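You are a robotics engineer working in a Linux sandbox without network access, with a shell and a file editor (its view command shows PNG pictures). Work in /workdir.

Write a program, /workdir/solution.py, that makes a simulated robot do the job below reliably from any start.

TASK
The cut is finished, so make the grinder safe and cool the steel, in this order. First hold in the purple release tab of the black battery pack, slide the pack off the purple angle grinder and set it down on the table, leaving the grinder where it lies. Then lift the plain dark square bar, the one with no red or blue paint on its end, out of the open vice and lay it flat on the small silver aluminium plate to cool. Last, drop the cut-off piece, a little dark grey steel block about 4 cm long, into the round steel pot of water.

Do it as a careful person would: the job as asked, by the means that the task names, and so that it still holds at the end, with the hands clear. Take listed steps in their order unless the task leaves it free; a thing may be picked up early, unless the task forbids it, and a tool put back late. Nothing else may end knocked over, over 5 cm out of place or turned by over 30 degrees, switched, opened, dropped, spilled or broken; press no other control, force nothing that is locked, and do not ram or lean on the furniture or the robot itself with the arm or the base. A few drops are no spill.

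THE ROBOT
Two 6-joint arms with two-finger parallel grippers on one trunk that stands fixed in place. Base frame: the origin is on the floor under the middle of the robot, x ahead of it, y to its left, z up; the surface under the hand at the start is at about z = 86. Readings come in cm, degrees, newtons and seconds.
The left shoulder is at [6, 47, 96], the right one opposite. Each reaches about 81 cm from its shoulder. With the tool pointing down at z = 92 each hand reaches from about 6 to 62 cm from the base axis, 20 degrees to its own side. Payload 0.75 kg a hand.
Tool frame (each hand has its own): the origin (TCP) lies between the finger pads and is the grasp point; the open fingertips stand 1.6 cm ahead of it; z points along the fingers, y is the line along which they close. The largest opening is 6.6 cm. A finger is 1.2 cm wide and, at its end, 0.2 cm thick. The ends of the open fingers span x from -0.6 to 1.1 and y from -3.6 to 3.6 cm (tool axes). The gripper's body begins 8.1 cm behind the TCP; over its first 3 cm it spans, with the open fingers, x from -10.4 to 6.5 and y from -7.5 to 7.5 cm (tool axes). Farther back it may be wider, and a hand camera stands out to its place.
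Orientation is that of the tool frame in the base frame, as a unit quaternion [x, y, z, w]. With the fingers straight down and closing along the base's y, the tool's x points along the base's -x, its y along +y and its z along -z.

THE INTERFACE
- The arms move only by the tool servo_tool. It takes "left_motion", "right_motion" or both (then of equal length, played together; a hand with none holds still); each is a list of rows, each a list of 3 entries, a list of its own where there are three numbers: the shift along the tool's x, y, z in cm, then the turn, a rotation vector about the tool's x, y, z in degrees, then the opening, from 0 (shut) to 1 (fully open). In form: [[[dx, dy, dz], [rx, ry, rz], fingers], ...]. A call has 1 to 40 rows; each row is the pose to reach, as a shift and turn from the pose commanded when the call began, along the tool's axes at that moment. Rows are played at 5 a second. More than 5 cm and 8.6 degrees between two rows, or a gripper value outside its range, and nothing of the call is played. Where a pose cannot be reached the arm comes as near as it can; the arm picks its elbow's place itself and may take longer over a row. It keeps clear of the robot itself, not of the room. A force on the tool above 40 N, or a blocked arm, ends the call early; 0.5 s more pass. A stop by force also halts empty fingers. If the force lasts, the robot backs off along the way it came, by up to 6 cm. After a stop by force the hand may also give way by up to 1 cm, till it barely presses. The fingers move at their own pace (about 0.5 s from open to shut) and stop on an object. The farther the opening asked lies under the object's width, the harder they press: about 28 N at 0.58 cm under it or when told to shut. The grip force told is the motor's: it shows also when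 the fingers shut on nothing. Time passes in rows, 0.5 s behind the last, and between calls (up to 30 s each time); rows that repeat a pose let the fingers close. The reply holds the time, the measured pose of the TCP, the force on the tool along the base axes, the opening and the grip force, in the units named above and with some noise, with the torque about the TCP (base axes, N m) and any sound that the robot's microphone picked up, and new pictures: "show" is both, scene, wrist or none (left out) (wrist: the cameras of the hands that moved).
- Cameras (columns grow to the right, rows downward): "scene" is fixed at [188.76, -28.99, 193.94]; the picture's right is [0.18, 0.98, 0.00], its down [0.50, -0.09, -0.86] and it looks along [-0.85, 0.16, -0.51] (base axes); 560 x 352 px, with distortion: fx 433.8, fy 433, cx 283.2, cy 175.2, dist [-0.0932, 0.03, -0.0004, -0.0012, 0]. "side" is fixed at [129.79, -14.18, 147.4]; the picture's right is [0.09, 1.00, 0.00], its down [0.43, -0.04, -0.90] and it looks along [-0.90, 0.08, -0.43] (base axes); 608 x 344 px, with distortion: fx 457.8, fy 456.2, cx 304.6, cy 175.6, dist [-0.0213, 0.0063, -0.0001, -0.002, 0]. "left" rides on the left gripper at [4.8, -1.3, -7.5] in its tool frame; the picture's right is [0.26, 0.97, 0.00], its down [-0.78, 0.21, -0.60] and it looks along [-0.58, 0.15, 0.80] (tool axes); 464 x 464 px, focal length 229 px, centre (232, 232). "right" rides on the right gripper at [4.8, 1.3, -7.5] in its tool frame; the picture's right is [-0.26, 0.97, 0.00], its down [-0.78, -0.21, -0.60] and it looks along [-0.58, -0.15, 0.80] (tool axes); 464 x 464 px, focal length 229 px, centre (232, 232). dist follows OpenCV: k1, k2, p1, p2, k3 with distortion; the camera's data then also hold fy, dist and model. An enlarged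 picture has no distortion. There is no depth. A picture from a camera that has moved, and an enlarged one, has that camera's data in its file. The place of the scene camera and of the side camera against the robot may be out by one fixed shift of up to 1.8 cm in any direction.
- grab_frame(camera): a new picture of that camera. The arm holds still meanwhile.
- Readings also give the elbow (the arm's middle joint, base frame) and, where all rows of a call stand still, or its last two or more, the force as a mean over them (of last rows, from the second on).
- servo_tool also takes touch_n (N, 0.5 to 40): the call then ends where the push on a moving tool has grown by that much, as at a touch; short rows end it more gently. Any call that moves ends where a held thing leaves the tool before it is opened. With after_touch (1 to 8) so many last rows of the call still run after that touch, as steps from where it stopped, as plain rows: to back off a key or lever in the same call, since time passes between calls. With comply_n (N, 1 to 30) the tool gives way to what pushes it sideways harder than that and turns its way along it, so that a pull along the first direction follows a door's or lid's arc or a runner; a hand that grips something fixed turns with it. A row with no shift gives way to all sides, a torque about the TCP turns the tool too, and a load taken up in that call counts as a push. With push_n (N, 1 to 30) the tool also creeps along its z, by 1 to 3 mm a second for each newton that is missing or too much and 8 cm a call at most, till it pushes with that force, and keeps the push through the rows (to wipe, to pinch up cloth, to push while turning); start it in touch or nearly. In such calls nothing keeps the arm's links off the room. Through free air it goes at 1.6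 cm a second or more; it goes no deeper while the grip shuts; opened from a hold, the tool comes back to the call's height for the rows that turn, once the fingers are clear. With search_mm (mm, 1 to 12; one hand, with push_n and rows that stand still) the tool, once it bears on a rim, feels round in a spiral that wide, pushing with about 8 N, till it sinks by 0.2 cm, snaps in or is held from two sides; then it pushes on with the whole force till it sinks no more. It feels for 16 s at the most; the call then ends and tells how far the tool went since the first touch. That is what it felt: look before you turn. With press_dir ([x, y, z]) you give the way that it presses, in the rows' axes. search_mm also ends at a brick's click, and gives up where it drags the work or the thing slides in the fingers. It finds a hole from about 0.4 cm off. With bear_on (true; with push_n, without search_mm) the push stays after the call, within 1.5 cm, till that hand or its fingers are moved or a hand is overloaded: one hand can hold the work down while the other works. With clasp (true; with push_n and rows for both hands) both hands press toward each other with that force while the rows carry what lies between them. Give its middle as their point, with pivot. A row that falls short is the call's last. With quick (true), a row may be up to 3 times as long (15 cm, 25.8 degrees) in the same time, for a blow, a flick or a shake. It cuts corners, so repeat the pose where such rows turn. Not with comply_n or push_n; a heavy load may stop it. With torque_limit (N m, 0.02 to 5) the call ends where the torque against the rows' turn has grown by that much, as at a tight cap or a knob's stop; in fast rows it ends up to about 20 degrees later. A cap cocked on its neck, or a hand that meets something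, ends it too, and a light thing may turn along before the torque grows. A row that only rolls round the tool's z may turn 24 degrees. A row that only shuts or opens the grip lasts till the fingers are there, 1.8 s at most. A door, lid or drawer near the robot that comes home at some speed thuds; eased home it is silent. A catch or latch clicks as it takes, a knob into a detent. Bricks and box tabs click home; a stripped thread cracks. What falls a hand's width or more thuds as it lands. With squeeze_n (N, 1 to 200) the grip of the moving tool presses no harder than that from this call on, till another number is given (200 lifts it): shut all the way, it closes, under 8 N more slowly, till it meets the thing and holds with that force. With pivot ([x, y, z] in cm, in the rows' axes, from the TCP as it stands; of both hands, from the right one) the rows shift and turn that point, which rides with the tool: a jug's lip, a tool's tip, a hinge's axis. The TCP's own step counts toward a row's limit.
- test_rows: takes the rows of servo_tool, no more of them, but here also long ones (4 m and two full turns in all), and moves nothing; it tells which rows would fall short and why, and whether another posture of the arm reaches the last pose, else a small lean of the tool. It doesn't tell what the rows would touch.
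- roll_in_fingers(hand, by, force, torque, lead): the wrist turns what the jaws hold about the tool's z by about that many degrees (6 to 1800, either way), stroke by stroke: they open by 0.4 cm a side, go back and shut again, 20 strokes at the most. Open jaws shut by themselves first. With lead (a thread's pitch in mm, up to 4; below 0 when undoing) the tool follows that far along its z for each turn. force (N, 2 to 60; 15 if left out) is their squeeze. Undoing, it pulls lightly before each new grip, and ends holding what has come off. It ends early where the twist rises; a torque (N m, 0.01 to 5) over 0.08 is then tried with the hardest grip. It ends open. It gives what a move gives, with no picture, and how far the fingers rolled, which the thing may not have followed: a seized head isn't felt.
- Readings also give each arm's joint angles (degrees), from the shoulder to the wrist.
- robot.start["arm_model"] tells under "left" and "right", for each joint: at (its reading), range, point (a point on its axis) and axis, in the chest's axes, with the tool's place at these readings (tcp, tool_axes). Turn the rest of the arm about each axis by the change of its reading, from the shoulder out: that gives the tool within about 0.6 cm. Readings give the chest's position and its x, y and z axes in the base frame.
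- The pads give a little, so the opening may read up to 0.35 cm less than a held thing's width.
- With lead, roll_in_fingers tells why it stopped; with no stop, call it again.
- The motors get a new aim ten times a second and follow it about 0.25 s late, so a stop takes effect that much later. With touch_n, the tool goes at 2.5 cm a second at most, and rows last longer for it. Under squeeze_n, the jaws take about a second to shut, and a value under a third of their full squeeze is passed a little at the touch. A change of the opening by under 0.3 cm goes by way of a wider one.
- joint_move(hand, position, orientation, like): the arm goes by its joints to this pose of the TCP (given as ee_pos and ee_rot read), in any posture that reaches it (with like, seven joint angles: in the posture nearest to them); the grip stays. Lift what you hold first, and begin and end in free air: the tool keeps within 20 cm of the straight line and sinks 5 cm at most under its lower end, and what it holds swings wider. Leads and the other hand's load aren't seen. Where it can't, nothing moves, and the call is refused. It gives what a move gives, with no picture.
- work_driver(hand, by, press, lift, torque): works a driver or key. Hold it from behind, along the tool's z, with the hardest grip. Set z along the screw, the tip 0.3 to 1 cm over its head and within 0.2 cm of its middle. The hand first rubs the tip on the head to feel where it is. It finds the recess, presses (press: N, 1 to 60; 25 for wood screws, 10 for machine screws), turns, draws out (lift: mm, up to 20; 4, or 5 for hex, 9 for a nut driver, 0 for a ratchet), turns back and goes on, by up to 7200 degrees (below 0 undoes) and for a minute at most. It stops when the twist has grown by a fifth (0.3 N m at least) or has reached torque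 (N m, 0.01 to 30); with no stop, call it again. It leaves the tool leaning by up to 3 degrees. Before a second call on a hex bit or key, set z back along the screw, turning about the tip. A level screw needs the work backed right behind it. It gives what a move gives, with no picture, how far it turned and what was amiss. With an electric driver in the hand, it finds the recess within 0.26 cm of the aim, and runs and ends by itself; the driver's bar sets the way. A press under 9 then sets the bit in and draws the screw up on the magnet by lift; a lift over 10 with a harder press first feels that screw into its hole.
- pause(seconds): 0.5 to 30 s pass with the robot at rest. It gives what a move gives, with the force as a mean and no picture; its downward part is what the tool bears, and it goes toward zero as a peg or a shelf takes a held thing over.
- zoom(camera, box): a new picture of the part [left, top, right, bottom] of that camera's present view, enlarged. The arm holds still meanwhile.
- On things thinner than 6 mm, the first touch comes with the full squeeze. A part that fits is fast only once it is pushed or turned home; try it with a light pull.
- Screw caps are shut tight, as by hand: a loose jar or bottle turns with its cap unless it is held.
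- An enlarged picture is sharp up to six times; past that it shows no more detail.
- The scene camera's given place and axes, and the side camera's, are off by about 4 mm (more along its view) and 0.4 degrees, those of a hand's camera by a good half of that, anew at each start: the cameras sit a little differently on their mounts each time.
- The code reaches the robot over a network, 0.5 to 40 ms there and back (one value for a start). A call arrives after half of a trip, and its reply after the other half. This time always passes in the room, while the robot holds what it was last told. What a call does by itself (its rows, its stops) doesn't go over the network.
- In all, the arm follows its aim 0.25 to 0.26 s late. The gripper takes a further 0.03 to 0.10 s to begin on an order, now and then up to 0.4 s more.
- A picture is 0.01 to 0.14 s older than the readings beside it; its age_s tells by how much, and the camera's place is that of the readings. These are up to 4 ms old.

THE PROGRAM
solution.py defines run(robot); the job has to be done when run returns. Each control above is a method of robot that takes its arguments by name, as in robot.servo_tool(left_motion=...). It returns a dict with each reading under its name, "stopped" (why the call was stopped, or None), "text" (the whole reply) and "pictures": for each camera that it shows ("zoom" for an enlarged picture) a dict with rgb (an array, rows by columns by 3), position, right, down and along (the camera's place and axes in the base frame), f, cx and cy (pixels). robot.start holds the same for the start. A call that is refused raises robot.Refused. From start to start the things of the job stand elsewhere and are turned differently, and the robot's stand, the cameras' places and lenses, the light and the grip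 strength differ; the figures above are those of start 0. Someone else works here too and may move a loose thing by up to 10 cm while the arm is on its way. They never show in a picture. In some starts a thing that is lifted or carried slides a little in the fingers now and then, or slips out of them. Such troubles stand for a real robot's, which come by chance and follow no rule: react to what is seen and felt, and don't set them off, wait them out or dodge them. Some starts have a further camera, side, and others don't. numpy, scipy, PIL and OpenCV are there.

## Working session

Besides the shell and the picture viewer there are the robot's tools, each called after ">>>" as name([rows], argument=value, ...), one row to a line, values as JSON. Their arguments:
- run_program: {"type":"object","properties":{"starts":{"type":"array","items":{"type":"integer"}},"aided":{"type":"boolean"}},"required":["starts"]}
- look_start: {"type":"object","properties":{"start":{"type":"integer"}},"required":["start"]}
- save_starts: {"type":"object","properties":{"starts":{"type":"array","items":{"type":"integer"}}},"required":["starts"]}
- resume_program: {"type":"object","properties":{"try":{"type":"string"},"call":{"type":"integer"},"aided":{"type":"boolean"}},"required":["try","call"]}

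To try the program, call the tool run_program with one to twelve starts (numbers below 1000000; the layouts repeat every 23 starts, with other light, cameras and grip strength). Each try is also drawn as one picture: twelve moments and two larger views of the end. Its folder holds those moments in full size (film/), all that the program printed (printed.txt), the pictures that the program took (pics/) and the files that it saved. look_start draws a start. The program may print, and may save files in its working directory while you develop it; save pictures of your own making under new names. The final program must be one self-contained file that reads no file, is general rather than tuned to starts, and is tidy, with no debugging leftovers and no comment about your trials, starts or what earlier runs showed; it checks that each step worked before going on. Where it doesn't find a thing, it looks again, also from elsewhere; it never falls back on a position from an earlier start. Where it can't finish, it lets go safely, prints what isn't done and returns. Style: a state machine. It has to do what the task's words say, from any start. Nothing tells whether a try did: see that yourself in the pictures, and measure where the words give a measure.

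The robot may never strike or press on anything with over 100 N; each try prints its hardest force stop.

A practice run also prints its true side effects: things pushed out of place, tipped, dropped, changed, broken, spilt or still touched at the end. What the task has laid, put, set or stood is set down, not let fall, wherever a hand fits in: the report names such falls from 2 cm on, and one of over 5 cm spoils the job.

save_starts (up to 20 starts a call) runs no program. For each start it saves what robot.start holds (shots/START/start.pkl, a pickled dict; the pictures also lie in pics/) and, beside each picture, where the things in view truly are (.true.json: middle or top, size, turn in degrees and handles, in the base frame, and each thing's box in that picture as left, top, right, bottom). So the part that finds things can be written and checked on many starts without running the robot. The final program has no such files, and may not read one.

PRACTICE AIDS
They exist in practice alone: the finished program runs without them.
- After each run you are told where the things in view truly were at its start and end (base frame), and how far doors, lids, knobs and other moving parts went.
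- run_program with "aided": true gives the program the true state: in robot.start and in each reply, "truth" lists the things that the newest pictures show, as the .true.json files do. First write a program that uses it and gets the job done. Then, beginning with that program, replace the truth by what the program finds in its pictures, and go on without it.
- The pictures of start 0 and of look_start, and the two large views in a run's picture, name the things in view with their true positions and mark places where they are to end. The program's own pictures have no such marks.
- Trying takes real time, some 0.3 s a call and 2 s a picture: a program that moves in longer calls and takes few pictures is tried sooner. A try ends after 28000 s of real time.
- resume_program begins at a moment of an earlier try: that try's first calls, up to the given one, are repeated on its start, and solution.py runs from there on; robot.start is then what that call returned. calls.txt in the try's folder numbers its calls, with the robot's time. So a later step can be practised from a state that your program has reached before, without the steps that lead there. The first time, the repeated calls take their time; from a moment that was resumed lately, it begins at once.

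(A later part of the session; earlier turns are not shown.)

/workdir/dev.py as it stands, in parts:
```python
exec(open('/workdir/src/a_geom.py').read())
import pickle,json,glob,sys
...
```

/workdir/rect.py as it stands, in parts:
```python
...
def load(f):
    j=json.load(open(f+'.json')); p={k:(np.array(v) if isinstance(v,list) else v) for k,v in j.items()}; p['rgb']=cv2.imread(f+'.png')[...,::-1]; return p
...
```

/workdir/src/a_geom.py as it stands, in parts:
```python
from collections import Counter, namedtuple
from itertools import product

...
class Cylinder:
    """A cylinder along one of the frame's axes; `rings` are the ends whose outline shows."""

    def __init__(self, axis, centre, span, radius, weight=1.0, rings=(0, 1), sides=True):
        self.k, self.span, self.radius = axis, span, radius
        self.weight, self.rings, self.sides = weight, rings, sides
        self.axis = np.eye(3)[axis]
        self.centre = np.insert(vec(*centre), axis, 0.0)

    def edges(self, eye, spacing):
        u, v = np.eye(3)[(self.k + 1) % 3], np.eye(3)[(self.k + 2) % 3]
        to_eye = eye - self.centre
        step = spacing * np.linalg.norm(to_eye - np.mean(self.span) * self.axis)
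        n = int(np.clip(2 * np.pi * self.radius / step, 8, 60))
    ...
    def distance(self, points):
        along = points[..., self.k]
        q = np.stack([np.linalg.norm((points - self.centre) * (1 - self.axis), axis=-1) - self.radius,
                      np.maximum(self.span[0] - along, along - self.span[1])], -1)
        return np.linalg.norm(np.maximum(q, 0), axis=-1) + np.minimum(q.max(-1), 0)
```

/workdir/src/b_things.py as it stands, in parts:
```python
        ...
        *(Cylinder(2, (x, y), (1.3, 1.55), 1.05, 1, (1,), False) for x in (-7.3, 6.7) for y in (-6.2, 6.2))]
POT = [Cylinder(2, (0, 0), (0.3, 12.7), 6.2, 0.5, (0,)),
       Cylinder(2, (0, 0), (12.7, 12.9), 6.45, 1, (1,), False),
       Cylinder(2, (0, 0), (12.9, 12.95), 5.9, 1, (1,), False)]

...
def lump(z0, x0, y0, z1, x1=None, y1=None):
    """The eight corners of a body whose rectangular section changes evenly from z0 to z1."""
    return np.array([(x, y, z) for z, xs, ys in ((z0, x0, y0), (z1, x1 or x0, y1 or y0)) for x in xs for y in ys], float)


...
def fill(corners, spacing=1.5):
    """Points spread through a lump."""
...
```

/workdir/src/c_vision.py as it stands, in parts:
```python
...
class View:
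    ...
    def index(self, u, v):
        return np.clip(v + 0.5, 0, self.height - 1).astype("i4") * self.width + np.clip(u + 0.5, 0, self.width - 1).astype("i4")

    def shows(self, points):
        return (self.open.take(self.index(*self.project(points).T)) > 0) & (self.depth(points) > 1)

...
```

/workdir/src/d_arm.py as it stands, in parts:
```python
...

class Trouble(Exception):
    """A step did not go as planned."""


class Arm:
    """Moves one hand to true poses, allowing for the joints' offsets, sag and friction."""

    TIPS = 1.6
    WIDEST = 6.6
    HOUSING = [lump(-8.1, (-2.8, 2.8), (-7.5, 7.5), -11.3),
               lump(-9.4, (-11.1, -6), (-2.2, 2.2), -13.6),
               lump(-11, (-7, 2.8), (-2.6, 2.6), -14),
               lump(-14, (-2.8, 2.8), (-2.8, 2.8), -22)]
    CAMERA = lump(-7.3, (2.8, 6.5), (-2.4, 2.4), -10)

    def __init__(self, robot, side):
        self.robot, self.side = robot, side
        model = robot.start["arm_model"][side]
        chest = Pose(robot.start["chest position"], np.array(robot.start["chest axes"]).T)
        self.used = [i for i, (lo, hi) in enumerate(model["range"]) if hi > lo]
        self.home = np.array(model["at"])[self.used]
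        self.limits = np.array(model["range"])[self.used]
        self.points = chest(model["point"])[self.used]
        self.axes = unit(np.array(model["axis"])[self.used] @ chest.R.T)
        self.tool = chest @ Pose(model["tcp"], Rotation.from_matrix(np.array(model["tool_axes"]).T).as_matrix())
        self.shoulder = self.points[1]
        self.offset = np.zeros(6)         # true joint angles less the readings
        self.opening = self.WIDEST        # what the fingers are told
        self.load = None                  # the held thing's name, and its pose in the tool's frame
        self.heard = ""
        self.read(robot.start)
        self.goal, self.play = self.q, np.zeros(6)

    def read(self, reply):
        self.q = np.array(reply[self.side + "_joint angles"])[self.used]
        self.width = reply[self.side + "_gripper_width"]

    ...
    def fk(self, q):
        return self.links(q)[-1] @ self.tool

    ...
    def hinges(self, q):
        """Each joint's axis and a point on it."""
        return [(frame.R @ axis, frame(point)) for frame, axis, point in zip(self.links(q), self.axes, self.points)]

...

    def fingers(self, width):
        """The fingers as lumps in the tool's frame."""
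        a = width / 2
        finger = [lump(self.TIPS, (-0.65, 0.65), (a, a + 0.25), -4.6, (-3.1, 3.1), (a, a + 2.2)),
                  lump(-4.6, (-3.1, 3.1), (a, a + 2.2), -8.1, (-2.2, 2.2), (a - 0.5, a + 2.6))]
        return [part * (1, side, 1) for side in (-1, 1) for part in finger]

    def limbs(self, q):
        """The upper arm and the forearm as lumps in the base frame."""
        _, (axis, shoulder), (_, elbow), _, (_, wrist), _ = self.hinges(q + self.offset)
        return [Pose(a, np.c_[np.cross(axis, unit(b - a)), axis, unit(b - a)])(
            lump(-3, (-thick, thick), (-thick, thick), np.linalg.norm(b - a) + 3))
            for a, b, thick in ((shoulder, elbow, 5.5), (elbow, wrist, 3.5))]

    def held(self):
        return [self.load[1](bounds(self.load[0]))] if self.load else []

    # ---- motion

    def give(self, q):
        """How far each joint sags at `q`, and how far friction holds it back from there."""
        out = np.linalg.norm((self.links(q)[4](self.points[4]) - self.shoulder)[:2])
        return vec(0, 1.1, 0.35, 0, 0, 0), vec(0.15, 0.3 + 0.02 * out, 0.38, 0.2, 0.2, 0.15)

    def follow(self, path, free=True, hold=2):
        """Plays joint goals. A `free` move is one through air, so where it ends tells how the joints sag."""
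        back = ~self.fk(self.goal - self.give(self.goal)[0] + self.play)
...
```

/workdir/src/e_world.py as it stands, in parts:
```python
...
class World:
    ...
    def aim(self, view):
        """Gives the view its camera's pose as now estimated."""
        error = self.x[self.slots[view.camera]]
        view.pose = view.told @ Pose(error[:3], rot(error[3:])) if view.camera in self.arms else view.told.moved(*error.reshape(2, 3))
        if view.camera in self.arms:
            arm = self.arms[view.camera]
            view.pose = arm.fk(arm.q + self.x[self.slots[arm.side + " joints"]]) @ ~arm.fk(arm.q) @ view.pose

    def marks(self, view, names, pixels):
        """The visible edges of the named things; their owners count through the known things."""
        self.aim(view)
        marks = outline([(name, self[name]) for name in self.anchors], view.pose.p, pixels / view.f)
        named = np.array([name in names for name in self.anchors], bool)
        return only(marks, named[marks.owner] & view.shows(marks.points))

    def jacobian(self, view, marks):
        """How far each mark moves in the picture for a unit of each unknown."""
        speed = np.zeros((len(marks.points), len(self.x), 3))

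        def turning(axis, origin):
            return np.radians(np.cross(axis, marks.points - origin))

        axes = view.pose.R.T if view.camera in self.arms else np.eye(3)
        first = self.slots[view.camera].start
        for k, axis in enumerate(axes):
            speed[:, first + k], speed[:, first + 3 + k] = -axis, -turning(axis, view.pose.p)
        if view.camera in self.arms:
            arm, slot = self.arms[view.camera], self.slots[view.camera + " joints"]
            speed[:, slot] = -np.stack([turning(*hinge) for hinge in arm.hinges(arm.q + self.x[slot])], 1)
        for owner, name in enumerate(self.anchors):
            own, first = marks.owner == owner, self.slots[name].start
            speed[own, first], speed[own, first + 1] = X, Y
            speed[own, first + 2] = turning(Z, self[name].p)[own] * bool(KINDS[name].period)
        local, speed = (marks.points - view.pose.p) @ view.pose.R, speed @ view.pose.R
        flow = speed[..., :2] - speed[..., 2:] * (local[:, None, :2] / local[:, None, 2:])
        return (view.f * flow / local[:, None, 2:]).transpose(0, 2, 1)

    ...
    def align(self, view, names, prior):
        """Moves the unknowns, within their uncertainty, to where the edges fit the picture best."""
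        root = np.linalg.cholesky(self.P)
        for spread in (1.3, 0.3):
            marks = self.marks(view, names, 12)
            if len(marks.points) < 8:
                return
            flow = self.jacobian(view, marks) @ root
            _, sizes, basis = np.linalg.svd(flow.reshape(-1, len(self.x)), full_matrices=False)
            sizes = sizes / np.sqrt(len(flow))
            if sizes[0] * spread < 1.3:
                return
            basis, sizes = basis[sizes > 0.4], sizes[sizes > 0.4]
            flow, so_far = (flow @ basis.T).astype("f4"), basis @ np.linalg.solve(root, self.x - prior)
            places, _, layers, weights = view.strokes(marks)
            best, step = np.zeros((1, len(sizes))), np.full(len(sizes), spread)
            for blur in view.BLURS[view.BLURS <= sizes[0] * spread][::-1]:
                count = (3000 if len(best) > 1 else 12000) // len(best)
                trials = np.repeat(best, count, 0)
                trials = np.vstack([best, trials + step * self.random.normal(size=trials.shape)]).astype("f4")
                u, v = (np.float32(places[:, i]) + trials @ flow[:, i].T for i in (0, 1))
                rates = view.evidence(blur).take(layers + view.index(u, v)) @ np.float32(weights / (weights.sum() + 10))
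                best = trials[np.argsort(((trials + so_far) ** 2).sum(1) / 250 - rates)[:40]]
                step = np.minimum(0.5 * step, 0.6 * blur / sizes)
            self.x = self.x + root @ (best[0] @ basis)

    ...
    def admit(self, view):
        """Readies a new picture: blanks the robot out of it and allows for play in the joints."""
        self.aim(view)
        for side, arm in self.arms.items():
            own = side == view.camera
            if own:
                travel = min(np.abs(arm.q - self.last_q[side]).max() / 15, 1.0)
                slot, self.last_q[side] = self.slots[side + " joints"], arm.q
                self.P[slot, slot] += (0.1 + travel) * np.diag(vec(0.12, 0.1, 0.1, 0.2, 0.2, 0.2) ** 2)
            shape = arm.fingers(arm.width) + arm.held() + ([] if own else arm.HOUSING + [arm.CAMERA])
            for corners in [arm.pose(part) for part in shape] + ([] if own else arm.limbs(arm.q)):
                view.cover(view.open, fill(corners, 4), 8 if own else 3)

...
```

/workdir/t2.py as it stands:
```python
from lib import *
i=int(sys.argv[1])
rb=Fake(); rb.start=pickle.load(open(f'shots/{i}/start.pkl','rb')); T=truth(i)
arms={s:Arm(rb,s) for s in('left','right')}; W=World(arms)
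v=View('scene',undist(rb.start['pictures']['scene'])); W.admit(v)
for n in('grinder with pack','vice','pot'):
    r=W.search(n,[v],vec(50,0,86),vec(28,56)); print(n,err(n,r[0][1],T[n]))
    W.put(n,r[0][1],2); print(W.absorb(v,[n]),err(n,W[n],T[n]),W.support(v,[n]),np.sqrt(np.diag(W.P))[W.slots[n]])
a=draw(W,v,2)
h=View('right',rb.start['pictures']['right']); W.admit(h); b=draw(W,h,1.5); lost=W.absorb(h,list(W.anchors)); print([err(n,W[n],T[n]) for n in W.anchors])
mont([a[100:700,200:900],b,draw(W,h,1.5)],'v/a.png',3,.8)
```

```bash
cd /workdir && df -h . | tail -1 && python - <<'E'
import re
def sub(f,a,b,c=1):
    s=open(f).read(); assert a in s,(f,a); open(f,'w').write(s.replace(a,b,c))
sub('src/a_geom.py','from itertools import product','from functools import lru_cache\nfrom itertools import product')
sub('src/a_geom.py','''`rings` are the ends whose outline shows."""

    def __init__(self, axis, centre, span, radius, weight=1.0, rings=(0, 1), sides=True):
        self.k, self.span, self.radius = axis, span, radius
''','''`rings` are the ends whose outline shows."""

    def __init__(self, axis, centre, span, radius, weight=1.0, rings=(0, 1), sides=True, bore=-np.inf):
        self.k, self.span, self.radius, self.bore = axis, span, radius, bore
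''')
sub('src/a_geom.py','''        along = points[..., self.k]
        q = np.stack([np.linalg.norm((points - self.centre) * (1 - self.axis), axis=-1) - self.radius,
''','''        along, out = points[..., self.k], np.linalg.norm((points - self.centre) * (1 - self.axis), axis=-1)
        q = np.stack([np.maximum(self.bore - out, out - self.radius),
''')
sub('src/b_things.py','''POT = [Cylinder(2, (0, 0), (0.3, 12.7), 6.2, 0.5, (0,)),
       Cylinder(2, (0, 0), (12.7, 12.9), 6.45, 1, (1,), False),
       Cylinder(2, (0, 0), (12.9, 12.95), 5.9, 1, (1,), False)]''','''POT = [Cylinder(2, (0, 0), (0.3, 12.7), 6.2, 0.5, (0,), bore=5.9),
       Cylinder(2, (0, 0), (12.7, 12.9), 6.45, 1, (1,), False, bore=5.9),
       Cylinder(2, (0, 0), (12.9, 12.95), 5.9, 1, (1,), False, bore=5.9)]''')
s=open('src/d_arm.py').read()
a=s.index('    TIPS = 1.6'); b=s.index('    def __init__(self, robot, side)')
s=s[:a]+s[b:]
s=s.replace('''class Trouble(Exception):''','''TIPS = 1.6        # how far the fingertips stand ahead of the TCP
WIDEST = 6.6
FINGER = np.array([(x * side, y, z) for z, section in ((TIPS, ((0.6, 0), (0.6, 0.25))), (-4.6, ((2.8, 0.4), (1.7, 2.2))),
                                                       (-8.1, ((2.2, -0.3), (2, 2.6))))
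                   for side in (-1, 1) for x, y in section])
HOUSING = [lump(-8.1, (-2.8, 2.8), (-7.5, 7.5), -11.3),
           lump(-9.4, (-11.1, -6), (-2.2, 2.2), -13.6),
           lump(-11, (-7, 2.8), (-2.6, 2.6), -14),
           lump(-14, (-2.8, 2.8), (-2.8, 2.8), -22),
           lump(-7.3, (2.8, 6.5), (-2.4, 2.4), -10)]


def fingers(opening):
    """The fingers as lumps in the tool's frame."""
    return [(FINGER[first:first + 8] + opening / 2 * Y) * (1, side, 1) for side in (-1, 1) for first in (0, 4)]


@lru_cache
def hand_points(opening):
    return np.vstack([fill(part, 1) for part in fingers(opening)] + [fill(part, 2) for part in HOUSING])


class Trouble(Exception):''')
a=s.index('    def fingers(self, width):'); b=s.index('    def limbs(self, q):')
s=s[:a]+s[b:]
s=s.replace('self.WIDEST','WIDEST').replace("self.opening = WIDEST        #","self.opening = WIDEST             #")
s=s.replace('''    # ---- motion
''','''    def body(self, q):
        """Points through the whole arm and its load."""
        hand = np.vstack([hand_points(self.opening)] + [fill(part) for part in self.held()])
        return np.vstack([self.fk(q + self.offset)(hand)] + [fill(limb, 5) for limb in self.limbs(q)])

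    # ---- motion
''')
open('src/d_arm.py','w').write(s)
sub('src/e_world.py','shape = arm.fingers(arm.width) + arm.held() + ([] if own else arm.HOUSING + [arm.CAMERA])','shape = fingers(arm.width) + arm.held() + ([] if own else HOUSING)')
sub('src/e_world.py','trials = np.vstack([best, trials +','trials = np.vstack([0 * step, best, trials +')
sub('src/e_world.py','''            view.pose = arm.fk(arm.q + self.x[self.slots[arm.side + " joints"]]) @ ~arm.fk(arm.q) @ view.pose''','''            view.pose = arm.fk(view.q + self.x[self.slots[arm.side + " joints"]]) @ ~arm.fk(view.q) @ view.pose''')
sub('src/e_world.py','arm.hinges(arm.q + self.x[slot])], 1)','arm.hinges(view.q + self.x[slot])], 1)')
sub('src/e_world.py','''        self.aim(view)
        for side, arm in self.arms.items():
            own = side == view.camera''','''        view.q = self.arms[view.camera].q if view.camera in self.arms else None
        self.aim(view)
        for side, arm in self.arms.items():
            own = side == view.camera''')
E
python t2.py 0
```

```text
/dev/vda        252G  1.8G   80G   3% /
grinder with pack [-1.47 -0.73  0.  ]
[] [-0.74 -0.57 -0.1 ] {'grinder with pack': (np.float64(0.6222121510136239), np.float64(37.35691904257419))} [1.16 1.06 0.71]
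vice [-0.38 -0.12 -1.07]
[] [-0.67 -0.19 -0.3 ] {'vice': (np.float64(0.6311533058842325), np.float64(69.8686531970803))} [0.97 0.94 0.98]
pot [-0.6 -0.4  0. ]
[] [-0.38 -0.53  0.  ] {'pot': (np.float64(0.708821109879148), np.float64(11.859546841417293))} [ 0.97  0.89 17.63]
[array([-0.32, -0.48, -0.05]), array([-0.31, -0.27, -0.01]), array([-0.36, -0.43,  0.  ])]
```

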